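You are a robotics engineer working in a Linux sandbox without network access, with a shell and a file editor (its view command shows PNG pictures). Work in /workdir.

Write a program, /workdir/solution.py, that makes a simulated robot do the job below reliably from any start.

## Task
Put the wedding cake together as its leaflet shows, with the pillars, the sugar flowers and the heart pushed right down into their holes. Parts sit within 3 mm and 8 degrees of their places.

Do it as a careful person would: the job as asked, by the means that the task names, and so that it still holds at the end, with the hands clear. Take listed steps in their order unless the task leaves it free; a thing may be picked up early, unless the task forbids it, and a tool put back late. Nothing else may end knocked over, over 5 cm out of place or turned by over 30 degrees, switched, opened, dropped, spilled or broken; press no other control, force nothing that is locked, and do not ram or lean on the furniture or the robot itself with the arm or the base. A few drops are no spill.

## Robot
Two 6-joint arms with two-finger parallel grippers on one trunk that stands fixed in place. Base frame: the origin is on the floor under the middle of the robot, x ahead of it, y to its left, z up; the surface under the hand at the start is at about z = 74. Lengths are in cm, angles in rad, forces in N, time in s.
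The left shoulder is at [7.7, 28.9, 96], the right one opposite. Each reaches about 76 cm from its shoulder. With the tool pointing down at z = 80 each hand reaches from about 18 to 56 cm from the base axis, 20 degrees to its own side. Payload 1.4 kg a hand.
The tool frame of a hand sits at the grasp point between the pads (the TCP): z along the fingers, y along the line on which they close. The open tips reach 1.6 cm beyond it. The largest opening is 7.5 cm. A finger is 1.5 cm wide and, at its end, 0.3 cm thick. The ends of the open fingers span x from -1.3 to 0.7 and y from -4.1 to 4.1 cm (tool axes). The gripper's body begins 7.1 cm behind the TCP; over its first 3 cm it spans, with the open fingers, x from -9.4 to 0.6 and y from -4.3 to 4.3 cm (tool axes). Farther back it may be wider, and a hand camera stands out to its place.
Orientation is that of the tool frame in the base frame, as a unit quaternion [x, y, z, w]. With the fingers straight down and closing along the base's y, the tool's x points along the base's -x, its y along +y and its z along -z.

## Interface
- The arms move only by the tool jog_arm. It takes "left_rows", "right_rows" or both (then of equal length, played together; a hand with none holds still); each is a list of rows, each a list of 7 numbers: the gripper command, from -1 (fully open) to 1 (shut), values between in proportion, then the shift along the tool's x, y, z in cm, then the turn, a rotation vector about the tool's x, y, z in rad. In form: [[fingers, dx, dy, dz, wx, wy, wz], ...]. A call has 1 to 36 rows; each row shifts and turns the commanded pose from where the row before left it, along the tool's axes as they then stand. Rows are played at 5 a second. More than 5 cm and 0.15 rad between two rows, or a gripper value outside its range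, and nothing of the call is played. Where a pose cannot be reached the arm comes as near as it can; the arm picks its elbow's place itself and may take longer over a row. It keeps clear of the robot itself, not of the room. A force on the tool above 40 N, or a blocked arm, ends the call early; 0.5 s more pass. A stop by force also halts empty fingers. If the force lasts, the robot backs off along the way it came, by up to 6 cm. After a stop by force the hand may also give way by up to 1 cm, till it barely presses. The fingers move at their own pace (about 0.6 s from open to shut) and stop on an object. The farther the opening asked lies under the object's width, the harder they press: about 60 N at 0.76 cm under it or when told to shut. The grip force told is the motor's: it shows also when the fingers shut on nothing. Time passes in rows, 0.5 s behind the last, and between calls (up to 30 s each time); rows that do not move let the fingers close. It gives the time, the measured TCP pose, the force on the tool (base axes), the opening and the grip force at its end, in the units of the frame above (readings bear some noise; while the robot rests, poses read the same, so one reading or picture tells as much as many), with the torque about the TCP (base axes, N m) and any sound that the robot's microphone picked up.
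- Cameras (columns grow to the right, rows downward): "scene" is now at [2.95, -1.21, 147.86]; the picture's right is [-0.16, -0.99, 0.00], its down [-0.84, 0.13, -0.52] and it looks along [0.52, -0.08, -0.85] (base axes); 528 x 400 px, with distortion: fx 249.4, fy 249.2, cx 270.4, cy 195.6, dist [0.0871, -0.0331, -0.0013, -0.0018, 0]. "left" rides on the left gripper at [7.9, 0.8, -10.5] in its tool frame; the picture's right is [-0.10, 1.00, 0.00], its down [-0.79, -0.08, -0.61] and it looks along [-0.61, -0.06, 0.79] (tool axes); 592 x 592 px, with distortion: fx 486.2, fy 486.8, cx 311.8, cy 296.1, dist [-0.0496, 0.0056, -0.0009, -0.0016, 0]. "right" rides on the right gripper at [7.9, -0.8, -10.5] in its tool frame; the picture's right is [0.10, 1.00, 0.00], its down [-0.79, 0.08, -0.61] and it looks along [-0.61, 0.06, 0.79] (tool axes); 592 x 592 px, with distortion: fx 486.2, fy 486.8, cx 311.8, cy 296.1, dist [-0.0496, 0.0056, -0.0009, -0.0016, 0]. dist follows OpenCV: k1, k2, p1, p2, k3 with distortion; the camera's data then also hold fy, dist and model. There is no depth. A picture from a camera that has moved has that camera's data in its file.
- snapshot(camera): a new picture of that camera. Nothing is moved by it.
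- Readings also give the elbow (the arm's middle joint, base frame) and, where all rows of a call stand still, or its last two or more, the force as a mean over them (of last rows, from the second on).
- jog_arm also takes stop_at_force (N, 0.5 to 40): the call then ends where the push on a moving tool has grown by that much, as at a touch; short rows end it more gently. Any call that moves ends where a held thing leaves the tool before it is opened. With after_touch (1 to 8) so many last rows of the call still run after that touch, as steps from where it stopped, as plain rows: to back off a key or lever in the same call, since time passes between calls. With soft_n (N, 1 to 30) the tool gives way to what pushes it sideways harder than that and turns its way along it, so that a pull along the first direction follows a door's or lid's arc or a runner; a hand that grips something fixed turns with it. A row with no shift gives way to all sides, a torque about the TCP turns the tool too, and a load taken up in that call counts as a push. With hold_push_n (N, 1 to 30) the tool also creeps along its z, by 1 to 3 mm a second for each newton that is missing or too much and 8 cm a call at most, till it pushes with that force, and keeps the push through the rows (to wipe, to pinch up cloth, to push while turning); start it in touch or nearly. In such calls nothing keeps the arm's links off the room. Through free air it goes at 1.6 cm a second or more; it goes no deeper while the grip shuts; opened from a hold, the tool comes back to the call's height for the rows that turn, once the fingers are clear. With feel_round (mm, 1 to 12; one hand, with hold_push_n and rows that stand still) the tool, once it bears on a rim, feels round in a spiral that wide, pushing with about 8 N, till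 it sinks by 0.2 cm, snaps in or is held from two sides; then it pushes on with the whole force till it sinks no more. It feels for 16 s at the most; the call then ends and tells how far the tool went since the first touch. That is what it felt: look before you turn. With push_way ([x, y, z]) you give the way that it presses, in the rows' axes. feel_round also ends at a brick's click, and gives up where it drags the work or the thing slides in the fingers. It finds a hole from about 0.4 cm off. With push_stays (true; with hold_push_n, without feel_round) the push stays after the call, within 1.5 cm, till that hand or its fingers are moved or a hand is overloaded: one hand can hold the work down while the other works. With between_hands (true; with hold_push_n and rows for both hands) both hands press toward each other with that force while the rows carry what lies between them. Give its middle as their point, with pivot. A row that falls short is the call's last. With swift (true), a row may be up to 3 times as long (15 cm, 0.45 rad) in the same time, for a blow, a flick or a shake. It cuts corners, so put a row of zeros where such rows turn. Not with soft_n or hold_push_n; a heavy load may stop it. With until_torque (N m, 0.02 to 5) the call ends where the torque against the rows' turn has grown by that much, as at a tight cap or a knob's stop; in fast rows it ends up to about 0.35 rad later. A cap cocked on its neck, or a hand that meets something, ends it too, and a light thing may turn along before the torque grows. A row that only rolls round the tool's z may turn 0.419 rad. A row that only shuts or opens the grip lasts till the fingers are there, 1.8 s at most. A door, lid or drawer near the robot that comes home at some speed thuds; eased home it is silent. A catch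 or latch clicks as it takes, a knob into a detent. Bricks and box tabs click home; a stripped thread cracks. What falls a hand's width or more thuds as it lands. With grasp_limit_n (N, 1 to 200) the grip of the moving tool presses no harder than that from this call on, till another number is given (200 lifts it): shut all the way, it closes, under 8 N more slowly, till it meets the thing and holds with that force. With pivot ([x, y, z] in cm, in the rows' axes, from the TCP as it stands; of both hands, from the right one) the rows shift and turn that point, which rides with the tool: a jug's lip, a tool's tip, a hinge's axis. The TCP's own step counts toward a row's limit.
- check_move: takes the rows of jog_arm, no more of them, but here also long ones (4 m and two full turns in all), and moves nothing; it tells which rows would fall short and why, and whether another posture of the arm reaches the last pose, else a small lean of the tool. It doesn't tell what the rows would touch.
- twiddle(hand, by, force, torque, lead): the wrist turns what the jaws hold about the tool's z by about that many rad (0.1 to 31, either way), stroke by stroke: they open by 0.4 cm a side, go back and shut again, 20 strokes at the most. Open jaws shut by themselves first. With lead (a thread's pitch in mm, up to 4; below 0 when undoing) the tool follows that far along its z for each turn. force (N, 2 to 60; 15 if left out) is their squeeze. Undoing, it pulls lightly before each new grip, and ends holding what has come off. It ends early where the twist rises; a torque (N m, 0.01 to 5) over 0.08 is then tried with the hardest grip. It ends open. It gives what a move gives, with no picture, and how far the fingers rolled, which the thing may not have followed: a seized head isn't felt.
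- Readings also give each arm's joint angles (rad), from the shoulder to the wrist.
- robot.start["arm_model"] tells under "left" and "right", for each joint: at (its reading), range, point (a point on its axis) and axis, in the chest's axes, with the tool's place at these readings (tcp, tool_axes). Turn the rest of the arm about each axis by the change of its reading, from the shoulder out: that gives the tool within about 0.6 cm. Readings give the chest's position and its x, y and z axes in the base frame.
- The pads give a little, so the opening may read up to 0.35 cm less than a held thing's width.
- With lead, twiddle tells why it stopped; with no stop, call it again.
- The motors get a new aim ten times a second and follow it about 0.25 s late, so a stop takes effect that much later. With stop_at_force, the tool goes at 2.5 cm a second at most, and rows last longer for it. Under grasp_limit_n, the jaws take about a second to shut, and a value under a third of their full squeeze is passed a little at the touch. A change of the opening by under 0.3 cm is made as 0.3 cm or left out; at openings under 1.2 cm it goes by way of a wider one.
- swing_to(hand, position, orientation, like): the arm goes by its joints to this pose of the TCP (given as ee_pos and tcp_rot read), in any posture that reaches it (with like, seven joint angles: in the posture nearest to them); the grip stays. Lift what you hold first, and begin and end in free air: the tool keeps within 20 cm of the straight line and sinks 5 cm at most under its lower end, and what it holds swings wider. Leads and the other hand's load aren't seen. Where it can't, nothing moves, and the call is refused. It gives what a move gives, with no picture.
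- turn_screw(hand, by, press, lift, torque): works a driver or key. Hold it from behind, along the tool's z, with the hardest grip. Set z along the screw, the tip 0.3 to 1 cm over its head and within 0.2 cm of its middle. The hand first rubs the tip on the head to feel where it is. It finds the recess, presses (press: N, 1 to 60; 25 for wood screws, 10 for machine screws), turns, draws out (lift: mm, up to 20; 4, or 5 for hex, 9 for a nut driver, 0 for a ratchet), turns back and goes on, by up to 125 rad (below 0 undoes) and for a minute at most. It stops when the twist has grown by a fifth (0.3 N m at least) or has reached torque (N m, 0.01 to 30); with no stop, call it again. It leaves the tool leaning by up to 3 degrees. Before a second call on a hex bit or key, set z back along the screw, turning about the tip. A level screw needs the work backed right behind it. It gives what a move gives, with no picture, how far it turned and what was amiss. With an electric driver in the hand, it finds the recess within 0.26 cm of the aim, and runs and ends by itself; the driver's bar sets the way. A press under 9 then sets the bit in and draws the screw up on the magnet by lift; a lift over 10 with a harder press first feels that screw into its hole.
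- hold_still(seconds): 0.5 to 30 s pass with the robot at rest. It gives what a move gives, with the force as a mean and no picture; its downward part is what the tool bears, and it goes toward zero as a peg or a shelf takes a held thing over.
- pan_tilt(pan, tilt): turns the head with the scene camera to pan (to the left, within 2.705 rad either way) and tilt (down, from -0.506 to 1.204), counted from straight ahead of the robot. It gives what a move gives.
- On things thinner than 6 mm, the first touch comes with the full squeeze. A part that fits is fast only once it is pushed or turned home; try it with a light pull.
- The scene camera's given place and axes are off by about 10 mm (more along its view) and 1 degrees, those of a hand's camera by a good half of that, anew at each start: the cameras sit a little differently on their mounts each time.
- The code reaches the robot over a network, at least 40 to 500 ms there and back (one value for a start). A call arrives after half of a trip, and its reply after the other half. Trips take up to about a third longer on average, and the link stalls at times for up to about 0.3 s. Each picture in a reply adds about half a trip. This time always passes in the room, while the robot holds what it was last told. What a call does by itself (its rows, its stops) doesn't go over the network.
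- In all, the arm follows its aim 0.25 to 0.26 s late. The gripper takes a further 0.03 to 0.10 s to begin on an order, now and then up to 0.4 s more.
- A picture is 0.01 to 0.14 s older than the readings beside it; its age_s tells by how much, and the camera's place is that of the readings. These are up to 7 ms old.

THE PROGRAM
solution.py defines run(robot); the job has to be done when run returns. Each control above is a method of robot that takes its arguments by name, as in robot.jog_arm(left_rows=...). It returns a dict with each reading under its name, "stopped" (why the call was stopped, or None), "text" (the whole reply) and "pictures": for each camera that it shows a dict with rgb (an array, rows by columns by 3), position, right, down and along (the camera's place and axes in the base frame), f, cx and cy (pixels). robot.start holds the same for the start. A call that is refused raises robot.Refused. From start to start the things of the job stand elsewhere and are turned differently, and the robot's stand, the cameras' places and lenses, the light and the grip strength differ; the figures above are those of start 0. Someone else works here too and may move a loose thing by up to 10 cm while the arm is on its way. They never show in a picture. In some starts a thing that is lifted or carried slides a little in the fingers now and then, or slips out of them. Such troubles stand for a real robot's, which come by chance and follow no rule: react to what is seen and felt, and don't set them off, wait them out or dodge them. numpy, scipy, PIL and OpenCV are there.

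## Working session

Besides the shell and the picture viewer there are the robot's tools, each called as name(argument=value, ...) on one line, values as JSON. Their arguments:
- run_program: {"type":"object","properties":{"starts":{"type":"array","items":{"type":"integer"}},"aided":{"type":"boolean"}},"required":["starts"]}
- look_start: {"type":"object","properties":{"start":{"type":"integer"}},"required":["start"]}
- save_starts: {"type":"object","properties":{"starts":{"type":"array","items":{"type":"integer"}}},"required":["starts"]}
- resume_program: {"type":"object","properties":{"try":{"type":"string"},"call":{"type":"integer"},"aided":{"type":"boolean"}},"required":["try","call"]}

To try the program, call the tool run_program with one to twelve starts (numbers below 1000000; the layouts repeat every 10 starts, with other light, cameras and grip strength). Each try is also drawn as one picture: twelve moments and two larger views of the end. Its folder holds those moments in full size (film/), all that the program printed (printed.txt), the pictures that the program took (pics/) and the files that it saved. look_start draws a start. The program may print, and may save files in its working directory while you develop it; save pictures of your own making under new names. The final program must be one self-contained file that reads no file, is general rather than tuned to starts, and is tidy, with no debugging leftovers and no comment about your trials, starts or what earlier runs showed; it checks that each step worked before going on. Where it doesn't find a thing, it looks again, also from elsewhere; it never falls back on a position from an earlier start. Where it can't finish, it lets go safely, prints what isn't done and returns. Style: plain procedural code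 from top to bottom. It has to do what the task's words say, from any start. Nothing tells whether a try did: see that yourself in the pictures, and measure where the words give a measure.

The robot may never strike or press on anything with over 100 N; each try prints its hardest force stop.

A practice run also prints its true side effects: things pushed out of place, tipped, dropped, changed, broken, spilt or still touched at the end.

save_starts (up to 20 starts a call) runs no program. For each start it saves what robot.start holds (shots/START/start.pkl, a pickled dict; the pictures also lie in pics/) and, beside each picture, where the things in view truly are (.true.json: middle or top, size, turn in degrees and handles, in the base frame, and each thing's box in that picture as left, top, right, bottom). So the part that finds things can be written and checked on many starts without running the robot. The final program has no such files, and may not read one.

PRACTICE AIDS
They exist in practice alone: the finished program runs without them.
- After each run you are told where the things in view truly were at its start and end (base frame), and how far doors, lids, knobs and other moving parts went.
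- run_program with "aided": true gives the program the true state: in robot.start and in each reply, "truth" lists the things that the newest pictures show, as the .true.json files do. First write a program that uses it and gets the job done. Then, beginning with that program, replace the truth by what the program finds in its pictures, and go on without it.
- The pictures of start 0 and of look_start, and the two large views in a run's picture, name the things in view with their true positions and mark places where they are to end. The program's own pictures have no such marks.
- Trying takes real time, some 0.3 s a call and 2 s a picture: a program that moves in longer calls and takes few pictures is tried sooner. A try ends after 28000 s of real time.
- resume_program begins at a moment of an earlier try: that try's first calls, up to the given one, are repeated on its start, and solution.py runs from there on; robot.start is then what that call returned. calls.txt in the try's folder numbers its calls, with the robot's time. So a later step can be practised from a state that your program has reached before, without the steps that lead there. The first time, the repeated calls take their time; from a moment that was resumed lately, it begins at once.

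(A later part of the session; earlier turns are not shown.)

```bash
cd /workdir; cat dev/c55_see.py dev/c7_aim.py
```

```text
# ---------------------------------------------------------------- seeing the parts

# Each colour as log(red / green) and log(blue / green), counted from the table's own.
PALETTE = np.array([(GREEN, 0, 0), (BLUE, 0, 0.2), (LEAF, -0.13, -0.45), (WHITE, 0.13, 0.04), (WHITE, 0.21, -0.01),
                    (WOOD, 0.28, -0.15), (WOOD, 0.38, -0.28), (YELLOW, 0.11, -0.3), (YELLOW, 0.25, -0.55),
                    (YELLOW, 0.5, -0.9), (PINK, 0.47, 0.12), (PINK, 0.68, 0.28), (RED, 1.2, 0.15)], np.float32)


def own_hand(view):
    """Where the hand hides the camera's picture."""
    mask = np.zeros(view.rgb.shape[:2], np.uint8)
    finger = np.array([(x, view.gap / 2 + y, z + 0.3) for z, r, xs in FINGER
                       for x in (xs[0] - r, xs[-1] + r) for y in (0, 2 * r)])
    palm = np.array([(x, y, z) for x in (-9.4, 0.6) for y in (-7, 0, 7) for z in (-9, -6.4)])
    for points in (finger, finger * [1, -1, 1], palm):
        cv2.fillConvexPoly(mask, cv2.convexHull(np.int32(project(view, view.tool_pos + points @ view.tool_rot.T))), 1)
    return cv2.dilate(mask, np.ones((5, 5), np.uint8)) > 0


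def table_colour(views, cake):
    points = np.vstack([ring(radius, np.arange(90, 225, 3.0)) for radius in (13.5, 15, 16.5)]) + [*cake[:2], TABLE_Z]
    values = np.vstack([sample(view, points[None], view.rgb * ~own_hand(view)[..., None])[0] for view in views])
    return np.median(np.log(values[values.min(1) > 20] + 4), axis=0)


def colours(view):
    """Each pixel's colour; 0 where the hand is in the way."""
    if view.colours is None:
        logs = np.log(cv2.GaussianBlur(view.rgb, (0, 0), 0.7) + np.float32(4)) - np.float32(view.arm.table_colour)
        red, green, blue = logs[..., :1], logs[..., 1:2], logs[..., 2:]
        unlike = (red - green - PALETTE[:, 1]) ** 2 + (blue - green - PALETTE[:, 2]) ** 2
        unlike[(red[..., 0] > 0.42) | (view.rgb[..., 0] > 248), :3] = 9
        view.colours = PALETTE[unlike.argmin(-1), 0].astype(np.uint16)
        view.colours[logs.max(-1) < -1.8] = DARK
        view.colours[own_hand(view)] = 0
    return view.colours


def match(view, thing, reach=0.0):
    """Slide the thing's drawn outline over the picture: the shift across the line of sight, quality and share seen."""
    middle, frame = middle_of(thing), frame_of(thing)
    depth = (middle - view.pos) @ view.rot[:, 2]
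    centre = project(view, middle)
    if depth < 6 or np.abs(centre - 296).max() > 300:
        return np.zeros(3), 0.0, 0.0
    scale = min(1.0, 4.0 * depth / view.matrix[0, 0] * (2 + 7 / thing.kind.spot[1]))
    per_cm = scale * view.matrix[0, 0] / depth
    pieces = [(colour, thing.foot + points @ frame.T) for colour, points in thing.kind.looks]
    pieces.sort(key=lambda piece: -norm(piece[1].mean(0) - view.pos))
    outlines = [scale * project(view, points) for _, points in pieces]
    rim, slack = int((0.3 + 0.12 * thing.kind.spot[1]) * per_cm) + 1, int(reach * per_cm)
    corner = np.vstack(outlines).min(0) - rim - 1
    size = np.int32(np.minimum(np.vstack(outlines).max(0) - corner + rim + 2, 500))
    drawn = np.zeros(size[::-1], np.uint8)
    for number, outline in enumerate(outlines, 1):
        cv2.fillConvexPoly(drawn, cv2.convexHull(np.int32(8 * (outline - corner))), number, shift=3)
    seen = cv2.warpAffine(colours(view), np.column_stack([scale * np.eye(2), slack - corner]),
                          tuple(size + 2 * slack), flags=cv2.INTER_NEAREST)
    score, shown, whole = 0, 0, 1e-6
    for number, (colour, _) in enumerate(pieces, 1):
        inside = (drawn == number).astype(np.float32)
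        around = cv2.dilate(inside, cv2.getStructuringElement(cv2.MORPH_ELLIPSE, (2 * rim + 1,) * 2))
        around *= drawn == 0 if (drawn[around > inside] == 0).any() else drawn != number
        if inside.any() and around.any():
            pattern = np.float32((inside / inside.sum() - around / around.sum()) * np.sqrt(inside.sum()))
            signs = np.float32(np.select([seen & colour > 0, (seen == 0) | (seen == LEAF)], [1, 0], -1))
            score += cv2.matchTemplate(signs, pattern, cv2.TM_CCORR) if slack else np.array([[(signs * pattern).sum()]])
            shown += (np.abs(pattern) * (seen[slack:slack + size[1], slack:slack + size[0]] > 0)).sum()
            whole += np.abs(pattern).sum()
    if shown < 0.3 * whole:
        return np.zeros(3), 0.0, 0.0
    steps = np.moveaxis(np.mgrid[-slack:slack + 1, -slack:slack + 1][::-1], 0, -1)
    score = score / shown - 0.06 * (norm(steps) / max(slack, 1)) ** 2
    best = np.unravel_index(score.argmax(), score.shape)
    weight = np.maximum(score - score[best] + 0.04, 0) * (norm(steps - steps[best]) < 0.3 * per_cm)
    ray = unit(straighten(view, centre + (steps * weight[..., None]).sum((0, 1)) / weight.sum() / scale)[0] @ view.rot.T)
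    return view.pos + ray * ((middle - view.pos) @ ray) - middle, float(score[best]), float(shown / whole)


def support_at(world, point):
    """The height of what lies under a point."""
    solids = solids_of(world, [thing for thing in world.things if thing.seated and thing.kind in TIERS])
    return max([TABLE_Z] + [solid[-1] for solid in solids if solid[-1] < point[2]
                            and distance_to([solid], point * [1, 1, 0] + (solid[-1] - 0.1) * UP) < 0])


def resting_height(world, thing):
    """Where the thing's middle is if it rests on what is under it, or stands in its holder."""
    kind, support = thing.kind, support_at(world, middle_of(thing) + 0.5 * UP)
    if thing.axis[2] > 0.95:
        sunk = {PILLAR.name: 2.9, COLLAR.name: 0, TOP_TIER.name: 0, MIDDLE_TIER.name: 0}.get(kind.name, kind.depth)
        return support + kind.middle - sunk * (support > 76.5)
    points = np.vstack([points for _, points in kind.looks]) - kind.middle * UP
    return support - (points @ frame_of(thing)[2]).min()


def centre_on(world, thing, views, reach, trust):
    """Shift the thing to where the views show it. `trust` is how much its resting height counts against a view."""
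    shifts, qualities, shares = map(np.array, zip(*[match(view, thing, reach) for view in views]))
    weights = shares ** 2 * np.maximum(qualities, 0) ** 3
    rise = resting_height(world, thing) - middle_of(thing)[2]
    rays = unit([middle_of(thing) - view.pos for view in views])
    across = np.eye(3) - rays[:, :, None] * rays[:, None, :]
    level = np.outer(UP, UP) * trust * (weights.max() + 1e-3) / (1 + (rise / 0.8) ** 4)
    move = np.zeros(3)
    for _ in range(3):
        fair = weights / (1 + (norm(apply(across, shifts - move)) / 0.5) ** 2)
        move = np.linalg.solve((fair[:, None, None] * across).sum(0) + level + 1e-3 * np.eye(3), fair @ shifts + level @ UP * rise)
    thing.foot = thing.foot + move
    doubts = np.minimum(norm(apply(across, shifts - move)) ** 2, 1) * 0.3
    weights = shares ** 2 * np.maximum(qualities, 0.25)
    thing.quality = weights @ (qualities - doubts) / (weights.sum() + 0.1)
    return shares > 0


def posed(thing, axis, yaw):
    """The thing turned about its middle."""
    return make_thing(thing.kind, middle_of(thing) - thing.kind.middle * unit(axis), axis, yaw)


def agreement(thing, views, shifts):
    """How well the thing fits the views as it is, each view with its own small error."""
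    fits = np.array([match(view, make_thing(thing.kind, thing.foot + shift, thing.axis, thing.yaw))[1:]
                     for view, shift in zip(views, shifts)])
    weights = fits[:, 1] ** 2 * (np.maximum(fits[:, 0], 0) + 0.2)
    return weights @ fits[:, 0] / (weights.sum() + 0.15)


def poses_of(kind):
    """The ways (axis, yaw) in which a part can rest, in groups of about the same height, and a doubt for each."""
    around = ring(1, np.arange(0, 360, 20))
    if kind in FLOWERS:
        tilted = [(np.sin(tilt) * way + np.cos(tilt) * UP, 0) for tilt in np.radians([69, 92, 120, 148]) for way in around]
        return [([(UP, 0)], 0.0), ([(-UP, 0)] + tilted, 0.05)]
    if kind is HEART:
        return [([(UP, yaw) for yaw in HEADINGS[:18:2]], 0.0), ([(way, np.arctan2(way[1], way[0])) for way in around], 0.2)]
    if kind is PILLAR:
        return [([(UP, 0)], 0.0), ([(way, 0) for way in around], 0.1)]
    return [([(UP, 0)], 0.0)]


def fit_thing(world, rough, views, reach):
    """The pose, near this one, in which the part best fits the views."""
    kind, best = rough.kind, rough
    views = [view for view, shown in zip(views, centre_on(world, rough, views, reach, 0.05)) if shown]
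    if rough.quality < 0.12:
        return rough
    views = sorted(views, key=lambda view: -np.prod(match(view, rough, 0.6)[1:]))[:5]
    ray, rough.quality = middle_of(rough) - views[0].pos, 0.0
    for poses, doubt in poses_of(kind):
        thing = posed(rough, *poses[0])
        rise = resting_height(world, thing) - middle_of(thing)[2]
        if abs(rise) > 2.6:
            continue
        thing.foot += ray * rise / ray[2]
        centre_on(world, thing, views, 0.7, 2.0)
        for step in (0, 0.2, 0.1, 0.05) * (len(poses) > 1):
            if step and kind is HEART and thing.axis[2] > 0.9:
                poses = [(UP, thing.yaw + way) for way in (0, -step, step)]
            elif step:
                ways = ring(step, np.arange(0, 360, 60 if kind in FLOWERS else 90)) @ tipped_to(thing.axis).T
                poses = [(thing.axis + way * [1, 1, kind in FLOWERS], thing.yaw) for way in (0 * UP, *ways)
                         if thing.axis[2] + way[2] < 0.45]
            shifts = [match(view, thing, 0.5)[0] for view in views]
            thing = max((posed(thing, *pose) for pose in poses), key=lambda trial: agreement(trial, views, shifts))
        centre_on(world, thing, views, 0.6, 2.0)
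        thing.quality -= doubt
        best = max(best, thing, key=lambda thing: thing.quality)
    return best


def top_view(views, grid, z, colour):
    """The share of the views that show this colour at each grid point on the level z."""
    hits, count = 0, 0.6
    for view in views:
        points = grid + z * UP
        pixels = np.float32(project(view, points))
        seen = cv2.remap(colours(view), pixels[..., 0], pixels[..., 1], cv2.INTER_NEAREST)
        weight = (seen > 0) * np.maximum(unit(view.pos - points)[..., 2], 0) ** 2
        hits, count = hits + weight * (seen & colour > 0), count + weight
    return np.float32(hits / count)


def grid_around(x, y, length, width):
    """Points 0.4 apart; rows run along x and columns along y."""
    xs, ys = np.meshgrid(np.arange(x - length, x + length, 0.4), np.arange(y - width, y + width, 0.4), indexing="ij")
    return np.stack([xs, ys, 0 * xs], -1)


def stands_out(picture, length, width, rounding, rim, yaw=0.0):
    """How much more of the picture lies in a rounded box than in a rim around it, at each grid point."""
    half = 0.4 * np.ceil((np.hypot(length, width) + rounding + rim) / 0.4)
    beside = distance_to([(0, 0, yaw, length, width, rounding, 999)], grid_around(0, 0, half + 0.2, half + 0.2) + [0.2, 0.2, 200])
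    inside, around = beside < 0, (beside > 0.3) & (beside < rim)
    return cv2.filter2D(picture, -1, np.float32(inside / inside.sum() - around / around.sum()), borderType=cv2.BORDER_CONSTANT)


def find_box(picture, grid, length, width, yaws):
    """The x, y and yaw of the box with these half sides that stands out best in a top view."""
    scores = np.array([stands_out(picture, length, width, 0, 2.5, yaw) for yaw in yaws])
    best, row, column = np.unravel_index(scores.argmax(), scores.shape)
    return (*grid[row, column, :2], yaws[best])


def find_fixtures(world, views):
    """The flower block, the pillar rack and the leaflet, which leans back from its foot."""
    grid = grid_around(*world.cake[:2], 25, 62)
    for name, colour, length, width, top in (("block", BLUE, 8.5, 10.5, 77.2), ("rack", WOOD, 9.0, 3.0, 77.4)):
        picture = np.minimum(top_view(views, grid, TABLE_Z, colour), top_view(views, grid, top, colour))
        world.fixtures[name] = [(*find_box(picture, grid, length, width, np.arange(-1.56, 1.57, 0.06)), length, width, 0, top)]
    paper = top_view(views, grid, TABLE_Z, WHITE | WOOD) - top_view(views, grid, TABLE_Z, GREEN | BLUE)
    paper[norm(grid[..., :2] - world.cake[:2]) < 13] = -0.5
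    x, y, yaw = find_box(paper[50:-8], grid[50:], 3.0, 21.0, np.arange(-0.36, 0.37, 0.04))
    world.fixtures["leaflet"] = [(x + (back + 7) * np.cos(yaw), y + (back + 7) * np.sin(yaw), yaw, 10, 22.3, 0, top)
                                 for back, top in ((0, 77), (1.4, 80), (2.9, 84), (4.8, 89), (7.3, 95), (10, 102))]
    world.fixtures["unknown"] = [(45, 0, 0, 30, 70, 0, 87)]


def overlap(a, b):
    """Whether two things would take the same room."""
    reach = [thing.kind.spot[1] for thing in (a, b)]
    offset = middle_of(a) - middle_of(b)
    return norm(offset[:2]) < 0.75 * sum(reach) and abs(offset[2]) < 1.5 + sum(reach)


def missing(world, kind):
    return kind.count - sum(thing.kind is kind for thing in world.things)


def find_parts(world, views, grid, on_cake=()):
    """Add the missing parts that the views show within the grid, on the table and at these levels on the cake."""
    fixtures = solids_of(world, [thing for thing in world.things if thing.seated])
    on_table = cv2.blur(top_view(views, grid, TABLE_Z, GREEN | BLUE), (25, 25)) > 0.12
    found = []
    for kind in KINDS:
        if not missing(world, kind):
            continue
        colour, radius, levels = kind.spot
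        levels += () if colour & WHITE else on_cake
        scores = np.array([stands_out(top_view(views, grid, z, colour), 0, 0, radius, 1 + radius / 4)
                           * (norm(grid[..., :2] - world.cake[:2]) < 10 if z in on_cake else on_table)
                           * (distance_to(fixtures, grid + z * UP) > 0) for z in levels])
        guesses = []
        if kind is PILLAR:
            x, y, yaw = world.fixtures["rack"][0][:3]
            guesses = [np.array([x + slot * np.cos(yaw), y + slot * np.sin(yaw), levels[-1]]) for slot in (-6, 0, 6)]
        while len(guesses) < missing(world, kind) + 3 + 4 * (colour & YELLOW > 0) and scores.max() > 0.12:
            level, row, column = np.unravel_index(scores.argmax(), scores.shape)
            scores[:, norm(grid - grid[row, column]) < 1.6 * radius + 0.3] = 0
            guesses.append(grid[row, column] + levels[level] * UP)
        for middle in guesses:
            thing = make_thing(kind, middle - kind.middle * UP)
            if not any(overlap(thing, other) for other in world.things):
                found.append(fit_thing(world, thing, views, 1.2))
    for thing in sorted(found, key=lambda thing: -thing.quality):
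        if thing.quality > 0.3 and missing(world, thing.kind) and not any(overlap(thing, other) for other in world.things):
            world.things.append(thing)
    say('  candidates', [(t.kind.name, middle_of(t), float(t.quality)) for t in found if t.quality > .2 and not any(t is o for o in world.things)])  #D


# ---------------------------------------------------------------- measuring a held part

def sample(view, points, picture=None):
    """A picture's values at base-frame points (rows, columns, 3)."""
    pixels = project(view, points).astype(np.float32)
    picture = view.rgb if picture is None else picture
    return cv2.remap(picture.astype(np.float32), pixels[..., 0], pixels[..., 1], cv2.INTER_LINEAR)


def find_hole(view, hole, width, reach):
    """Where, on its level, a dark round hole shows near the place where it is expected; None if it doesn't."""
    step = width / 30
    reach *= norm(hole - view.pos) / max(view.pos[2] - hole[2], 1.0)
    span = step * np.arange(-int(reach / step) - 26, int(reach / step) + 27)
    points = hole + np.stack([*np.meshgrid(span, span), np.zeros((len(span), len(span)))], -1)
    grey = sample(view, points).mean(2)
    radius = np.hypot(*np.mgrid[-24:25, -24:25])
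    inside, outside = (np.float32(m / m.sum()) for m in (radius < 15, (radius > 15) & (radius < 23)))
    contrast = cv2.filter2D(np.log(grey + 10), -1, outside - inside)
    rays = unit(points - view.pos)
    aside = norm(np.cross(rays, hole - view.pos)) * norm(hole - view.pos) / max(view.pos[2] - hole[2], 1.0) / reach
    best = np.unravel_index(np.where(aside < 1, contrast * (1 - 0.3 * aside ** 2), 0).argmax(), grey.shape)
    if contrast[best] < 0.25 or grey[norm(points - points[best]) < 0.6 * width].min() == 0:
        return None
    weight = np.maximum(contrast - 0.8 * contrast[best], 0) * (norm(points - points[best]) < width / 2)
    return (points * weight[..., None]).sum((0, 1)) / weight.sum()


def hole_shift(view, holes, width, reach):
    """How far, across the line of sight, these holes are from where the picture shows them; None if none shows."""
    shifts = []
    for hole in holes:
        seen = find_hole(view, hole, width, reach) if view.pos[2] > hole[2] + 2.5 else None
        if seen is not None:
            ray = unit(seen - view.pos)
            shifts.append(hole - seen - ray * ((hole - seen) @ ray))
    if not shifts:
        return None
    typical = min(shifts, key=lambda shift: norm(shifts - shift).sum() + 0.5 * norm(shift))
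    return np.mean([shift for shift in shifts if norm(shift - typical) < 0.25], 0)


def tier_shift(view, tier):
    """How far the middle tier is from its supposed place, going by the holes in its top; None if they don't show."""
    spokes = BUD_HOLES @ frame_of(tier).T
    error = hole_shift(view, tier.foot + spokes, 0.6, 1.2)
    if error is None:
        return None
    seen = [(spoke, find_hole(view, tier.foot + spoke - error, 0.6, 0.45)) for spoke in spokes]
    seen = [(spoke, unit(hole - view.pos)) for spoke, hole in seen if hole is not None]
    if len(seen) < 2:
        return -error
    spokes, rays = map(np.array, zip(*seen))

    def misses(x):
        holes = tier.foot + x[:3] + spokes @ turn(2, x[3]).T
        return np.append(np.cross(rays, holes - view.pos) / 0.03, x / [0.4, 0.4, 0.4, 0.03])

    return least_squares(misses, np.append(-error, 0)).x[:3]


def tier_turn(tier, views):
    """By how much the middle tier is turned from its supposed yaw, going by the holes in its top; None if none shows."""
    frame, total = frame_of(tier), 0
    seen = []
    for view in views:
        local = Record(**dict(vars(view), pos=(view.pos - tier.foot) @ frame, rot=frame.T @ view.rot))
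        _, places, widths = holes_on_level(local, BUD_HOLES[0, 2])
        spokes = places @ frame.T @ np.linalg.inv(tier.squash) @ frame @ [1, 1j, 0]
        seen.append(spokes[(np.abs(np.abs(spokes) - 4.5) < 0.8) & (np.abs(np.log(widths / 0.6)) < 0.5)])
    rough = np.angle(-np.sum(np.concatenate(seen) ** 3)) / 3
    holes = BUD_HOLES @ [1, 1j, 0] * np.exp(1j * rough)
    for spokes in seen:
        which, hole = np.nonzero(np.abs(spokes[:, None] - holes) < 1.0)
        total += spokes[which] @ holes[hole].conj() - spokes[which].sum() * holes[hole].conj().sum() / (len(hole) + 0.02)
    return rough + np.angle(total) if abs(total) > 0.1 else None


def outline_of(view, thing, axis):
    """Pixels along the outline of the thing's lower end, but for its top, and the outline's direction at each."""
    circles = np.vstack([ring(radius, np.arange(0, 360, 6)) + height * UP for height, radius in thing.kind.edge])
    pixels = project(view, thing.foot + circles @ tipped_to(axis).T)
    starts = cv2.convexHull(np.float32(pixels), returnPoints=False)[:, 0]
    ends = np.roll(starts, -1)
    sides = pixels[ends] - pixels[starts]
    lengths = norm(sides) * (np.minimum(starts, ends) < len(pixels) - 60) * np.where(np.maximum(starts, ends) < 60, 1.7, 1)
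    marks = np.linspace(0, lengths.sum(), 122)[1:-1]
    which = np.searchsorted(np.cumsum(lengths), marks)
    share = (np.cumsum(lengths)[which] - marks) / lengths[which]
    return pixels[ends[which]] - share[:, None] * sides[which], np.arctan2(*sides[which].T[::-1])


def trace(view, thing, reach):
    """Find the thing's outline near where it is expected: its shift across the line of sight, its axis, and how clear it is."""
    foot, tilts = thing.foot, np.arange(-0.2, 0.21, 0.025)
    ray = unit(foot - view.pos)
    slack, centre = int(reach * view.matrix[0, 0] / norm(foot - view.pos)) + 2, project(view, foot)
    logs = cv2.GaussianBlur(np.log(view.rgb + np.float32(10)), (0, 0), 0.8)
    down, right = np.gradient(logs, axis=(0, 1))
    edges = [np.pad(np.sqrt(norm(down * np.cos(angle) - right * np.sin(angle)).clip(0, 0.12)), 2 * slack + 1, constant_values=0.08)
             for angle in np.arange(8) * np.pi / 8]
    axes = rotation(np.outer(tilts, ray)) @ thing.axis
    scores = np.zeros((len(axes), 2 * slack + 1, 2 * slack + 1))
    for score, trial in zip(scores, axes):
        pixels, angles = outline_of(view, thing, trial)
        for (column, row), angle in zip(np.rint(pixels + slack + 1).clip(0, 593 + 2 * slack).astype(int), angles):
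            score += edges[int(round(angle * 8 / np.pi)) % 8][row:row + len(score), column:column + len(score)] / len(pixels)
    steps = np.stack(np.meshgrid(*[np.arange(-slack, slack + 1)] * 2), -1)
    scores -= 0.035 * (norm(steps) / slack) ** 2 + 0.25 * tilts[:, None, None] ** 2
    best = np.unravel_index(scores.argmax(), scores.shape)
    near = norm(steps - steps[best[1:]])
    weights = np.maximum(scores - scores[best] + 0.012, 0) * (near < 4)
    seen = unit(straighten(view, centre + (weights[..., None] * steps).sum((0, 1, 2)) / weights.sum())[0] @ view.rot.T)
    return view.pos + seen * norm(foot - view.pos) - foot, unit(weights.sum((1, 2)) @ axes), scores[best] - np.median(scores)


def pink_ends(view, points, way, reach):
    """How far along this way from each point the picture turns from pink to something else, and how clearly."""
    steps = np.arange(-reach - 0.5, reach + 0.3, 0.025)
    signs = np.select([colours(view) & (PINK | RED) > 0, colours(view) > 0], [1, -1], 0)
    seen = sample(view, points[:, None] + steps[:, None] * way, signs)
    drops = np.array([np.correlate(line, np.append(np.full(20, 0.025), np.full(12, -0.5 / 12))) for line in seen])
    offsets = steps[20:len(drops[0]) + 20] - 0.012
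    return offsets[(drops - 0.1 * (offsets / reach) ** 2).argmax(1)], drops.max(1)


def trace_ribbon(view, tier, reach):
    """Find a tier by its ribbon: its shift across the line of sight, its axis, and how clear it is."""
    (height, radius), axis = tier.kind.ribbon, tier.axis
    middle = tier.foot + height * axis
    ray = unit(middle - view.pos)
    side = unit(np.cross(axis, ray))
    for _ in range(3):
        frame = tier.squash @ tipped_to(axis)
        eye = np.linalg.solve(frame, view.pos - middle)
        angles = np.arctan2(eye[1], eye[0]) + np.arccos(radius / norm(eye[:2])) * np.linspace(-1, 1, 41)
        arc = ring(radius, np.degrees(angles)) @ frame.T
        rises, clear = pink_ends(view, middle + arc[3:-3], axis, reach)
        design = np.column_stack([np.ones(35), -arc[3:-3]])
        fit = least_squares(lambda x: np.append((design @ x - rises) * (clear > 0.7), 1.5 * x[1:]),
                            np.zeros(4), loss="soft_l1", f_scale=0.04).x
        middle, axis = middle + fit[0] * axis, unit(axis + fit[1:])
        ends = [pink_ends(view, middle + end - np.outer(np.linspace(0.25, 0.65, 5), axis), np.sign(end @ side) * side, reach)
                for end in arc[[0, -1]]]
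        widening = [np.median(offsets) for offsets, _ in ends]
        middle = middle + side * np.sign(arc[0] @ side) * (widening[0] - widening[1]) / 2
    shift = middle - height * axis - tier.foot
    clarity = min(np.median(clear), *(np.median(drops) for _, drops in ends)) * (abs(sum(widening)) < 0.7)
    DEV.wide = sum(widening)  #D
    return shift - ray * (shift @ ray), axis, clarity - 0.55
```

```bash
cd /workdir; cat dev/c6_start.py dev/x_dev.py dev/z_end.py dev/e35.py dev/e_tier.py; cat dev/o; ls dev | head -100
```

```text
# ---------------------------------------------------------------- getting ready

def cake_in(view):
    """The cake's x, y and yaw from three holes: for the pillars, in them or for the buds; None if it doesn't show."""
    spots = dark_spots(view)
    for z, width, radius in ((CAKE_TOP, 1.7, 4.6), (PILLAR_TOP, 1.05, 4.6), (MIDDLE_TOP, 0.6, -4.5)):
        _, places, widths = holes_on_level(view, z, spots)
        for trio in combinations(places[np.abs(np.log(widths / width)) < 0.3], 3):
            cubes = ((trio - np.mean(trio, 0)) @ [1, 1j, 0] / radius) ** 3
            if np.abs(cubes - cubes.mean()).max() < 0.45 and 0.6 < abs(cubes.mean()) < 1.6:
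                return np.array([*np.mean(trio, 0)[:2], np.angle(cubes.mean()) / 3])
    return None


def look_down(world, target, distance):
    """A picture of the target from as nearly above as the nearer arm can take it; None if it can't get there."""
    arm = world.arms[HANDS[int(target[1] < 0)]]
    park(world, other_arm(world, arm))
    q, rays, distances = viewpoints(world, arm, np.array(target), 0.85 * distance, 1.4 * distance, (-0.2, -0.1))
    scores = -2 * rays[:, 2] - np.abs(np.log(distances / distance)) + ease_of(q) - 0.2 * norm(q[:, 4:])
    return None if travel_to_best(world, arm, q, scores) is None else look(world, arm)


def search_cake(world):
    for x, y in ((48, 0), (38, -1), (58, 0), (48, 20), (48, -20), (35, 25), (35, -25), (58, 25), (58, -25)):
        view = look_down(world, (x, y, CAKE_TOP), 38)
        cake = view and cake_in(view)
        if cake is not None:
            return cake
    return None


def sight_cake(world, arm, count=12):
    """Take pictures of the bottom tier from postures that differ as much as they can."""
    middle, random = np.array([*world.cake[:2], CAKE_TOP]), world.random.uniform
    facing = np.arctan2(*(middle - arm.base)[1::-1])
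    rots = leaning(facing + random(-0.9, 0.9, 1500), random(-0.2, 0.8, 1500), random(-0.8, 0.8, 1500))
    rays = apply(rots @ arm.cam_rot, unit(random([-0.1, -0.25, 1], [0.1, -0.08, 1], (1500, 3))))
    q = joints_for(arm, middle - rays * random(21, 33, (1500, 1)) - rots @ arm.cam_pos, rots)
    q = q[(clearance(world, arm, q) > 2) & (joint_room(q) > 0.15) & (np.nan_to_num(q[:, 2]) > 0.4) & (rays[:, 2] < -0.55)]
    chosen, views = [0] * (len(q) > 0), []
    while 0 < len(chosen) < count:
        chosen.append(norm(q[:, None] - q[chosen]).min(1).argmax())
    while chosen:
        nearest = min(chosen, key=lambda i: norm(q[i] - arm.q))
        chosen.remove(nearest)
        if travel(world, arm, q[nearest]):
            views.append(look(world, arm))
            add_sight(world, views[-1], 4.5)
    if views:
        arm.tips, arm.table_colour = find_fingertips(views), table_colour(views, world.cake)


def set_cake(world, cake):
    """Note where the cake stands, with all that sits on it."""
    for thing in world.things:
        if thing.seated:
            thing.foot = turn(2, cake[2] - world.cake[2]) @ (thing.foot - world.cake * [1, 1, 0]) + cake * [1, 1, 0]
    world.cake, world.fixtures["cake"] = cake, [(*cake, 0, 0, 9.9, CAKE_TOP), (*cake, 0, 0, 12, 75.2)]


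def follow_cake(world):
    """Look whether the cake has been moved."""
    for x, y in world.cake[:2] + [(0, 0), (-7, 0), (0, 8), (0, -8)]:
        view = look_down(world, (x, y, CAKE_TOP + 4), 36)
        cake = view and cake_in(view)
        say('  follow cake', cake, world.cake)  #D
        if cake is not None:
            if norm((cake - world.cake) * [1, 1, 8]) > 0.8:
                set_cake(world, cake)
            return


def get_ready(world):
    """Find the bottom tier and calibrate both arms on it. Tells whether that worked."""
    world.fixtures["unknown"] = [(45, 0, 0, 25, 70, 0, 88), (67, 0, 0, 20, 70, 0, 101)]
    for arm in world.arms.values():
        take_over(world, arm)
    for arm in world.arms.values():
        park(world, arm)
    for _ in range(3):
        world.cake = world.cake_guess = search_cake(world)
        if world.cake is None:
            continue
        world.fixtures["unknown"][1] = (world.cake[0] + 28, 0, 0, 20, 70, 0, 101)
        for arm in world.arms.values():
            arm.sights = []
            park(world, other_arm(world, arm))
            sight_cake(world, arm)
        if min(len(arm.sights) for arm in world.arms.values()) >= 8 and calibrate(world) < 5:
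            set_cake(world, world.cake)
            return True
    return False


def scan(world, places, distance):
    views = [look_down(world, (x, y, TABLE_Z + 2), distance) for x, y in places]
    return [view for view in views if view]


def sweep(world, xs, ys, distance):
    """Pictures of the table on both sides of the cake, row by row."""
    return scan(world, [world.cake[:2] + [x, side * y] for side in (-1, 1) for row, y in enumerate(ys)
                        for x in xs[::(-1) ** row]], distance)


def survey(world):
    """Find the table's extent, the fixtures and the parts."""
    views = sweep(world, (-13, 5), (9, 22, 36, 48), 38)
    find_fixtures(world, views)
    views += sweep(world, (-16, -3, 9), (15, 31, 47), 32)
    grid = grid_around(*world.cake[:2], 25, 62)
    world.table = cv2.convexHull(np.float32(grid[cv2.blur(top_view(views, grid, TABLE_Z, GREEN), (7, 7)) > 0.7][:, :2]))
    del world.fixtures["unknown"]
    find_parts(world, views, grid)


def find_again(world, kind, near=None):
    """Search for missing parts of a kind: round the place where one was last seen, then all over the table."""
    on_cake = (CAKE_TOP + 1.2, MIDDLE_TOP + 1.2)
    say('  FIND AGAIN', kind.name, near, missing(world, kind))  #D
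    if near is not None and missing(world, kind):
        places = np.maximum(near[:2] + ring(7, (45, 135, 225, 315))[:, :2], [22, -99])
        find_parts(world, scan(world, places, 32), grid_around(*near[:2], 16, 16), on_cake)
    if missing(world, kind):
        shift = world.random.uniform(-3, 3)
        views = sweep(world, np.array([-16, -3, 10]) + shift, np.array([5, 17, 29, 41, 53]) + shift, 32)
        find_parts(world, views, grid_around(*world.cake[:2], 25, 62), on_cake)


import pickle, time, io
DEV = Record(log=[], f=None, truth=None, off=np.zeros(3), n=0, keep=True, glides=[], nudges=[])
def say(*a):
    if DEV.f is None: DEV.f = open('log.txt', 'w')
    def fmt(x):
        if isinstance(x, float): return '%.2f' % x
        if isinstance(x, np.ndarray): return '[' + ' '.join(('%.2f' % v).replace('0.', '.', int(abs(v) < .995)) for v in x.ravel()) + ']'
        if isinstance(x, (tuple, list)): return '(' + ' '.join(map(fmt, x)) + ')'
        if isinstance(x, dict): return ' '.join('%s:%s' % (k, fmt(v)) for k, v in x.items())
        return str(x)
    print(*map(fmt, a), file=DEV.f, flush=True)
NAMES = {'middle tier': 'middle cake tier', 'top tier': 'top cake tier', 'pillar': 'cake pillar', 'collar': 'pillar collar', 'rose': 'sugar rose', 'large rose': 'large sugar rose', 'rosebud': 'sugar rosebud', 'heart': 'heart topper'}
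def dev_thing(t): return t and (t.kind.name, t.foot.copy(), t.axis.copy(), float(t.yaw), float(t.quality))
def dev_truth(world, thing):
    if not thing or not DEV.truth: return ''
    c = thing.foot + thing.axis * thing.kind.shape[-1][1] / 2
    L = [t for t in DEV.truth if t['name'] == NAMES[thing.kind.name]]
    if not L: return 'T?'
    t = min(L, key=lambda t: norm(np.array(t['centre']) + DEV.off - c))
    return ('T', np.array(t['centre']) + DEV.off - c, 'tilt', t.get('tilt', 0), 'yaw', t.get('yaw'))
def keep(view, tag=None, **kw):
    d = {k: v for k, v in vars(view).items() if k not in ('arm', 'rgb', 'colours')}
    if DEV.keep: pickle.dump(dict(d, hand=view.arm.name if view.arm else None, errors=view.arm.errors if view.arm else None, table=getattr(view.arm, 'table_colour', None), tag=tag, step=DEV.n, truth=DEV.truth, off=DEV.off, png=cv2.imencode('.jpg', view.rgb[..., ::-1], [1, 97, cv2.IMWRITE_JPEG_SAMPLING_FACTOR, cv2.IMWRITE_JPEG_SAMPLING_FACTOR_444])[1], **kw), open('log.pkl', 'ab'))
    return view
def note(reply):
    return [x for x in reply['text'].split('\n') if not x.startswith(('left_', 'right_', 'chest', 'head pan', 'time_s', 'stops so far', 'left joints', 'right joints')) and x.strip()]
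class Spy:
    def __init__(s, robot): s.r, s.start, s.Refused, s.calls = robot, robot.start, robot.Refused, 0
    def __getattr__(s, name):
        def call(**k):
            r = getattr(s.r, name)(**k); s.calls += 1; DEV.truth = r.get('truth') or DEV.truth
            if name != 'snapshot' and (r['stopped'] or note(r)): say('!!', name, r['time_s'], str(r['stopped'])[:90], str(note(r))[:170])
            return r
        return call
class Pk(pickle.Pickler):
    def persistent_id(s, o): return o.name if any(o is k for k in KINDS) else None
class Un(pickle.Unpickler):
    def persistent_load(s, n): return next(k for k in KINDS if k.name == n)
def checkpoint(world, n):
    d = {k: v for k, v in vars(world).items() if k not in ('robot', 'reply')}
    pickle.dump((DEV.glides, DEV.nudges), open('glides.pkl', 'wb'))
    Pk(open('w%s.pkl' % n, 'wb')).dump((d, DEV.off)); say('=== CHECKPOINT', n, 'call', world.robot.calls, 't', world.reply['time_s'], 'cpu', time.process_time())
def resume(robot, run, n, call=0):
    d, DEV.off = Un(open('/workdir/runs/%s/w%s.pkl' % (run, n), 'rb')).load(); w = Record(robot=Spy(robot), **d); w.robot.calls = call
    for a in w.arms.values():
        if a.trail.ndim == 2: a.trail, a.droop = a.trail.mean(0), (a.trail[1] - a.trail[0]) / 2; a.stiction = a.trail * 1.1
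    for t in w.things: t.squash = np.eye(3); t.grip, t.widths = t.kind.grip, t.kind.widths; t.seated = getattr(t, 'seated', None) or bool(getattr(t, 'seat', None))
    take_readings(w, robot.start); blind(w); w.seats = seats_of(w); return w
def blind(w):
    if 'truth' in w.robot.start and not getattr(w, 'blind', 0): w.blind = 1; w.robot.pan_tilt(pan=2.6, tilt=-.5); w.robot.snapshot(camera='scene')
def fresh(robot):
    w = Record(robot=Spy(robot), arms={h: make_arm(robot.start, h) for h in HANDS}, things=[], fixtures={}, random=np.random.default_rng(0))
    take_readings(w, robot.start); say('ready', get_ready(w), w.cake, w.reply['time_s'])
    c = [t for t in DEV.truth or [] if t['name'] == 'bottom cake tier']
    if c: DEV.off = np.array([*(w.cake[:2] - c[0]['centre'][:2]), 0])
    blind(w); survey(w)
    for t in w.things: say('  found', dev_thing(t))
    w.seats = seats_of(w); return w
def steps(w, which):
    for n in which:
        DEV.n = n; checkpoint(w, n); ok = place(w, n); say('RESULT', n, w.seats[n].kind.name, ok)
        if not ok: return
    checkpoint(w, n + 1)
    for a in w.arms.values(): a.grip = -1.; park(w, a)
def restart(robot, prefix, n):
    """the checkpoint of the run with this prefix on the same layout, for a fresh start"""
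    import glob
    T = {t['name']: t['centre'] for t in robot.start['truth']}; best = None
    for d in glob.glob('/workdir/runs/%s*/w%s.pkl' % (prefix, n)):
        w = Un(open(d, 'rb')).load()[0]
        m = norm(w['cake'][:2] - T['bottom cake tier'][:2]) + sum(min(norm(t.foot[:2] - T[NAMES[k.name]][:2]) for t in w['things'] if t.kind is k) for k in TIERS if NAMES[k.name] in T and any(t.kind is k for t in w['things']))
        if best is None or m < best[0]: best = m, d
    d, DEV.off = Un(open(best[1], 'rb')).load(); w = Record(robot=Spy(robot), **d); say('restart', best)
    for a in w.arms.values(): a.load, a.weight, a.grip = None, 0., -1.
    take_readings(w, robot.start); blind(w)
    for a in w.arms.values(): take_over(w, a)
    for a in w.arms.values(): park(w, a)
    w.seats = seats_of(w); return w
_run = run
def run(robot):
    import traceback
    try: _run(robot)
    except Exception: say('CRASH', traceback.format_exc()[-900:]); print('CRASH')
def run(robot):
    steps(fresh(robot), range(19))
def to_dowel(w):
    thing = loose(w, MIDDLE_TIER)[0]; merits = seat_merits(w, w.seats[13])
    for _ in range(4):
        arm = plan_fetch(w, [thing], merits).arm; seen = inspect(w, arm, thing)
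        if not seen: find_again(w, MIDDLE_TIER, middle_of(thing)); thing = loose(w, MIDDLE_TIER)[0]; continue
        thing = seen; plan = plan_fetch(w, [thing], merits); rot = plan.rot; arm = plan.arm; park(w, other_arm(w, arm))
        arm.grip = 1 - 2.6 / 3.75; travel(w, arm, joints_for(arm, grip_point(thing) - rot @ PINCH - 4.5 * rot[:, 2], rot))
        if match(look(w, arm), thing, 1.0)[1] > .25: break
    for back in (2., 0.):
        s = tier_shift(look(w, arm), thing)
        if s is not None: thing.foot = thing.foot + s
        slide(w, arm, grip_point(thing) - rot @ PINCH - back * rot[:, 2], rot, .25)
    nudge(w, arm, PINCH, grip_point(thing), .1, .15, 3)
    return arm, thing, rot
def spacing(w, arm, t):
    v = look(w, arm); H = t.foot + BUD_HOLES @ frame_of(t).T; H = H[np.argsort(norm(H - v.pos))[:2]]
    got = [find_hole(v, h, .6, 1.2) for h in H]
    return np.nan if any(g is None for g in got) else float(norm(got[0] - got[1]) / 7.794)
#!/bin/bash
cd /workdir; rm -f v/a.png; python3 -c "exec(open('/workdir/dev/off.py').read().replace('os.path.dirname(os.path.abspath(__file__))','\"/workdir/dev\"'));import sys;exec(sys.stdin.read())"
c15_parts.py
c1_kin.py
c2_move.py
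c3_cal.py
c4_plan.py
c55_see.py
c5_grasp.py
c6_start.py
c7_aim.py
c85_seat.py
c8_fetch.py
c9_run.py
e30.py
e31.py
e32.py
e33.py
e34.py
e35.py
e36.py
e37.py
e38.py
e39.py
e40.py
e_tier.py
ed.py
layouts.pkl
lg
mk10.py
mock.py
o
off.py
old
sm
x_dev.py
z_end.py
```

```bash
cd /workdir; cat dev/off.py dev/ed.py dev/sm dev/lg; cat dev/e40.py; dev/sm 045; ls runs | tail -50 | tr '\n' ' '
```

```text
import sys,pickle,os
_d=os.path.dirname(os.path.abspath(__file__))
import glob as _g
for _f in [_d+'/c1_kin.py',_d+'/c15_parts.py']+sorted(_g.glob(_d+'/c[2-9]*_*.py'),key=lambda f:f.replace('_','!'))+[_d+'/x_dev.py']: exec(compile(open(_f).read(),_f,'exec'))
np.set_printoptions(precision=2,suppress=True,linewidth=200)
_st=pickle.load(open(_d+'/../shots/0/start.pkl','rb'))
def records(run):
    f=open(f'{_d}/../runs/{run}/log.pkl','rb')
    while True:
        try: d=pickle.load(f)
        except EOFError: return
        yield from d if isinstance(d,list) else [d]
def load(run,tag=None,step=None):
    out=[]
    for d in records(run):
        if tag and d['tag'] not in tag.split() or step is not None and d['step'] not in np.atleast_1d(step): continue
        v=Record(**d); v.rgb=cv2.imdecode(v.png,1)
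        if 'step' in d: v.rgb=np.ascontiguousarray(v.rgb[...,::-1])
        v.arm=None; v.colours=None
        if v.hand: v.arm=make_arm(_st,v.hand); set_errors(v.arm,v.errors); v.arm.table_colour=getattr(v,'table',None)
        out.append(v)
    return out
def show(ims,cols=3,name='a',scale=1,flip=False):
    ims=[np.ascontiguousarray(i[::-1,::-1]) if flip else i for i in ims]
    H=max(i.shape[0] for i in ims); W=max(i.shape[1] for i in ims)
    ims=[np.pad(i,((0,H-i.shape[0]),(0,W-i.shape[1]),(0,0))) for i in ims]
    while len(ims)%cols: ims.append(ims[0]*0)
    m=np.vstack([np.hstack(ims[i:i+cols]) for i in range(0,len(ims),cols)])
    if scale!=1: m=cv2.resize(m,None,fx=scale,fy=scale,interpolation=cv2.INTER_AREA if scale<1 else cv2.INTER_CUBIC)
    cv2.imwrite(f'{_d}/../v/{name}.png',m[:,:,::-1])
RUNS=['032_start%d'%s for s in (20,21,22,23,24)]+['031_start15']+['032_start%d'%s for s in (26,27,28,29)]
def scene(run):
    V=load(run); a,b,cake=pickle.load(open(f'{_d}/../runs/{run}/cal2.pkl','rb')); T=[]
    for v in V[1:]: set_errors(v.arm,a if v.hand=='left' else b); place_view(v)
    for v in V:
        for t in v.truth or []:
            if not any(u['name']==t['name'] and norm(np.subtract(u['centre'],t['centre']))<.5 for u in T): T.append(dict(t))
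    c=[t for t in T if t['name']=='bottom cake tier'][0]; a=cake[2]-np.radians(c['yaw']+90); c0=np.array([*c['centre'][:2],0])
    for t in T: t['p']=turn(2,a)@(t['centre']-c0)+[*cake[:2],0]; t['a']=np.radians(t['yaw'])+a
    return V[1:],cake,T,V[0]
import json
def pic_views(run, arms):
    out=[]; last={}
    for f in sorted(_g.glob(f'{_d}/../runs/{run}/pics/*.png')):
        h=f.split('_')[-1][:-4]
        if h=='scene' or '/000_' in f: continue
        d=json.load(open(f[:-4]+'.json')); arm=arms[h]
        v=Record(arm=arm,file=f,rgb=cv2.imread(f)[:,:,::-1],dist=np.array(d['dist'],float),matrix=np.array([[d['f'],0,d['cx']],[0,d['fy'],d['cy']],[0,0,1]]),pos=np.array(d['position']),rot=np.column_stack([d['right'],d['down'],d['along']]),gap=7.5)
        rot=v.rot@arm.mount_rot.T; v.q=nominal_joints(arm,v.pos-rot@arm.mount_pos,rot); v.heading=np.sign(v.q-last.get(h,v.q)); last[h]=v.q; place_view(v); out.append(v)
    return out

def world_of(run):
    V,cake,T,H=scene(run)
    for h in HANDS:
        vs=[v for v in V if v.hand==h]; tc=table_colour(vs,cake)
        for v in vs: v.arm.table_colour=tc
    w=Record(cake=cake,things=[],fixtures=dict(cake=[(*cake[:2],0,0,0,9.9,82.2),(*cake[:2],0,0,0,12,75.2)]),random=np.random.default_rng(0))
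    return w,V,T
COL={1:(40,90,50),2:(80,120,255),4:(255,255,255),8:(170,110,50),16:(0,255,0),32:(255,230,0),64:(255,100,200),128:(255,0,0),256:(30,30,30),0:(0,0,80)}
def paint(v):
    c=colours(v); im=np.zeros(c.shape+(3,),np.uint8)
    for k,x in COL.items(): im[c==k]=x
    return im
def overlay(v,things,im=None,col=(0,255,255)):
    im=v.rgb.copy() if im is None else im
    for t in things:
        if (middle_of(t)-v.pos)@v.rot[:,2]<6: continue
        for c,p in t.kind.looks: cv2.polylines(im,[cv2.convexHull(np.int32(8*project(v,t.foot+p@frame_of(t).T)))],True,{'collar':(255,0,0),'heart':(255,0,255),'rosebud':(0,0,255)}.get(t.kind.name,col),1,cv2.LINE_AA,3)
    return im
def layout(i):
    d=pickle.load(open(_d+'/layouts.pkl','rb'))[i]; K={k.name:k for k in KINDS}
    w=Record(cake=d['cake'],fixtures=d['fixtures'],things=[make_thing(K[n],f,a,y) for n,f,a,y in d['things']],random=np.random.default_rng(0),arms={h:make_arm(_st,h) for h in HANDS},T=d['T'])
    for a,e in zip(w.arms.values(),d['errors']):
        set_errors(a,e); a.q=np.array([0.75*a.side,-0.3,1.6,1.4,0,0]); a.gap=7.5; a.pos,a.rot=true_pose(a,a.q)
    return w
def plan_picture(w,S=5):
    im=np.full((62*S,130*S,3),230,np.uint8); P=lambda p:(int((65-p[1])*S),int((80-p[0])*S))
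    for name,ss in w.fixtures.items():
        for x,y,yaw,l,wd,r,top in ss:
            if r: cv2.circle(im,P((x,y)),int(r*S),(120,120,120),1)
            else: cv2.polylines(im,[np.int32([P(np.array([x,y,0])+turn(2,yaw)@[a*l,b*wd,0]) for a,b in ((1,1),(1,-1),(-1,-1),(-1,1))])],True,(120,120,120),1)
    C={'middle tier':(200,150,150),'top tier':(200,150,150),'pillar':(0,0,0),'heart':(255,0,255),'collar':(200,150,0),'large rose':(255,0,0),'rose':(255,100,160),'rosebud':(0,150,0)}
    for t in w.things:
        m=middle_of(t); cv2.circle(im,P(m),int(t.kind.spot[1]*S),C[t.kind.name],-1 if t.axis[2]>.95 else 2); cv2.line(im,P(m),P(t.foot),(0,0,0),2)
        if t.axis[2]<.95: cv2.putText(im,'%d'%np.degrees(np.arccos(t.axis[2].clip(-1,1))),P(m+[2,-1.5,0]),0,.4,(0,0,200))
    for a in w.arms.values():
        cv2.circle(im,P(a.base),int(59.7*S),(150,200,255),1)
    return im

DEV.f=sys.stdout
def th(d): return make_thing(next(k for k in KINDS if k.name==d[0]),d[1],d[2],d[3])
def crop(v,p,half=3.,size=240,im=None):
    """upright crop round a point"""
    c=project(v,p); u=project(v,p+.1*(UP-unit(p-v.pos)*unit(p-v.pos)[2]))-c; u=unit(u); r=np.array([-u[1],u[0]]); s=half*v.matrix[0,0]/((p-v.pos)@v.rot[:,2])/(size/2)
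    M=np.column_stack([r*s,-u*s,c-r*s*size/2+u*s*size/2]); return cv2.warpAffine(v.rgb if im is None else im,M,(size,size),flags=cv2.INTER_LINEAR|cv2.WARP_INVERSE_MAP),cv2.invertAffineTransform(M)
def mark(im,M,v,pts,col,line=False):
    P=project(v,np.atleast_2d(pts))@M[:,:2].T+M[:,2]
    if line: cv2.polylines(im,[np.int32(8*P)],False,col,1,cv2.LINE_AA,3)
    else:
        for p in P: cv2.circle(im,tuple(np.int32(8*p)),12,col,-1,cv2.LINE_AA,3)
def sights(V,size=200):
    out=[]
    for v in V:
        t=th(v.guess); r=t.kind.edge[-1][1]; im,M=crop(v,t.foot+.2*UP,2.2+1.1*r,size); mark(im,M,v,v.marks,(0,255,0) if v.anchored else (255,0,255))
        f=th(v.guess); f.foot=v.fit[0]; f.squash=getattr(v,'squash',np.eye(3)); P=(project(v,f.foot+(ring(f.kind.ribbon[1],np.arange(0,360,6))+f.kind.ribbon[0]*UP)@(f.squash@tipped_to(v.fit[1])).T) if f.kind.ribbon else outline_of(v,f,v.fit[1])[0][::3])@M[:,:2].T+M[:,2]
        for p in P: cv2.circle(im,tuple(np.int32(8*p)),5,(255,0,0),-1,cv2.LINE_AA,3)
        cv2.putText(im,'%d%s'%(v.step,v.hand[0]),(2,12),0,.45,(0,0,255)); out.append(im)
    return out
def fits(V,size=200):
    out=[]
    for v in V:
        t=th(v.thing); im,M=crop(v,middle_of(t),2.5+t.kind.spot[1]*1.2+2*(t.kind is PILLAR),size)
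        for c,p in t.kind.looks: cv2.polylines(im,[cv2.convexHull(np.int32(8*(project(v,t.foot+p@frame_of(t).T)@M[:,:2].T+M[:,2])))],True,(0,255,255),1,cv2.LINE_AA,3)
        cv2.putText(im,'%d%s %s %.2f'%(v.step,v.hand[0],v.tag,v.thing[4]),(2,12),0,.45,(255,255,0)); out.append(im)
    return out
def sub(p,*pairs):
    p='/workdir/dev/'+p; s=open(p).read()
    for a,b in zip(pairs[::2],pairs[1::2]):
        assert s.count(a)==1,(p,a,s.count(a)); s=s.replace(a,b)
    open(p,'w').write(s)
def between(p,a,b,new):
    p='/workdir/dev/'+p; s=open(p).read(); i=s.index(a); j=s.index(b,i+1) if b else len(s)
    open(p,'w').write(s[:i]+new+s[j:])
#!/usr/bin/env python3
# one line per start: for each step the number of fetch inspections / tries and trouble marks
import sys,glob,re
for d in sorted(glob.glob('/workdir/runs/%s*'%sys.argv[1])):
    try: L=open(d+'/log.txt').read().split('\n')
    except Exception: continue
    out=[]; cur=''
    for l in L:
        s=l.strip()
        if s.startswith('=== CHECKPOINT'): out.append(cur); cur=s.split()[2]+':'
        for k,c in (('inspect','i'),('lay down','L'),('NO LAY','N'),('FIND AGAIN','F'),('TAKE BACK','B'),('PUT FAILED','P'),('no route','R'),('!!','!'),('CRASH','CRASH'),('lifted','g')):
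            if s.startswith(k): cur+=c
        if s.startswith('TRY'): cur+='+' if ' IN ' in s else '-'
        if s.startswith('RESULT') and s.endswith('False'): cur+='=FAIL'
    out.append(cur)
    print(d.split('/')[-1],' '.join(o for o in out if not o.endswith(':ig+')), '| last', [l for l in L if 'CHECKPOINT' in l][-1:][0][15:] if any('CHECKPOINT' in l for l in L) else '')
#!/bin/bash
# newest log (or of run $1), optional grep pattern $2
cd /workdir; d=$(ls -d runs/${1:-}* | tail -1); grep -E "${2:-.}" $d/log.txt | cut -c1-${W:-200}
def run(robot):
    w = restart(robot, '047', 13); arm, thing, rot = to_dowel(w)
    gf = lambda: '%.2f/%.1f' % (arm.gap, w.reply[arm.name + '_grip_force'])
    def wait(t): take_readings(w, w.robot.hold_still(seconds=t)); return gf()
    def order(c, limit=200): take_readings(w, w.robot.jog_arm(**{arm.name + '_rows': [[1 - c / 3.75, 0, 0, 0, 0, 0, 0]]}, grasp_limit_n=limit)); return gf()
    s0 = spacing(w, arm, thing); rnd = np.random.default_rng(int(abs(w.cake[1]) * 1000))
    for i in range(21):
        a, L = 1.5 + .05 * (i * 8 % 21), (1, 2, 3)[i % 3] if i < 18 else 4
        order(a); wait(1.); g = arm.gap; t0 = w.reply['time_s']
        r = [order(0, L), '%.1f' % (w.reply['time_s'] - t0), wait(.5), wait(.5), wait(.5), wait(3)]
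        order(2.6); wait(2); dent = 1 - spacing(w, arm, thing) / s0
        say('L', L, g, *r, 'dent %.0f' % (100 * dent))
        if not dent < .08: break
    arm.grip = 1 - 2.8 / 3.75; slide(w, arm, arm.pos - 5 * rot[:, 2], rot, .3)
045_start40  0:igLig+ 5:iFCRASH | last 5 call 329 t 667.10 cpu 51.57
045_start41  0:igLig+ 8:iig+ 10:igLig+ 11:igLig-------PLFigLig+ 12:igLig+ 13:ig+Bg-+ 14:ig+BgPFFFFFiFFiFiFFF=FAIL | last 14 call 1107 t 2044.70 cpu 172.85
045_start42  10:igLigiFig-+ 11:iiigLig+ 12:iiiiiiiiii=FAIL | last 12 call 719 t 1334.50 cpu 95.18
045_start43  8:ig--+BgPFig+ 9:iig+ 11:iigLig+ 12:FFFFFFFFFF=FAIL | last 12 call 864 t 1611.80 cpu 107.62
045_start44  0:ig--+ 1:iiiiiiiiii=FAIL | last 1 call 211 t 364.30 cpu 35.21
045_start45  0:igLig+ 5:ig!+ 9:i!g+ 10:igLig+ 11:!!iF!iFFFFFFFFF=FAIL | last 11 call 614 t 1367.10 cpu 92.55
045_start46  4:ig!!!!+ 8:iig-+ 9:iig+ 11:iiiiiiigLig+ 12:igLig+ 13:iig-------PLFig-+Bg+ 14:ig+BgPFiFiFiFiFiFiFiFFFiF=FAIL | last 14 call 1170 t 2217.40 cpu 150.96
045_start47  1:iiiiiiiiii=FAIL | last 1 call 160 t 308.00 cpu 28.61
045_start48  0:ig-PLFig+Bg+ 9:ig-------PLFig-----!--PLFiFig+ 13:iig!+Bg-+ 14:ig+BgPFi!iFiFiFiFiiFiFiFig=FAIL | last 14 call 1346 t 2437.40 cpu 154.26
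045_start49  9:iig+ 11:igLig+ 12:igLig+ 13:ig--+Bg+Bg---PLFig--+BgPFFFFiFFiFFFFF=FAIL | last 13 call 670 t 1245.30 cpu 94.96
035_start32 036_start32 037_start32 038_start32 039_start32 040_start32 041_start32 042_start32 043_start32 044_start32 045_start40 045_start41 045_start42 045_start43 045_start44 045_start45 045_start46 045_start47 045_start48 045_start49 046_start42 046_start46 046_start48 046_start49 047_start50 047_start51 047_start52 047_start53 047_start54 047_start55 047_start56 047_start57 047_start58 047_start59 048_start54 048_start55 048_start59 049_start51 049_start54 049_start55 049_start59 050_start52 050_start54 050_start59 051_start51 051_start53 051_start55 051_start56 051_start58 051_start59 
```

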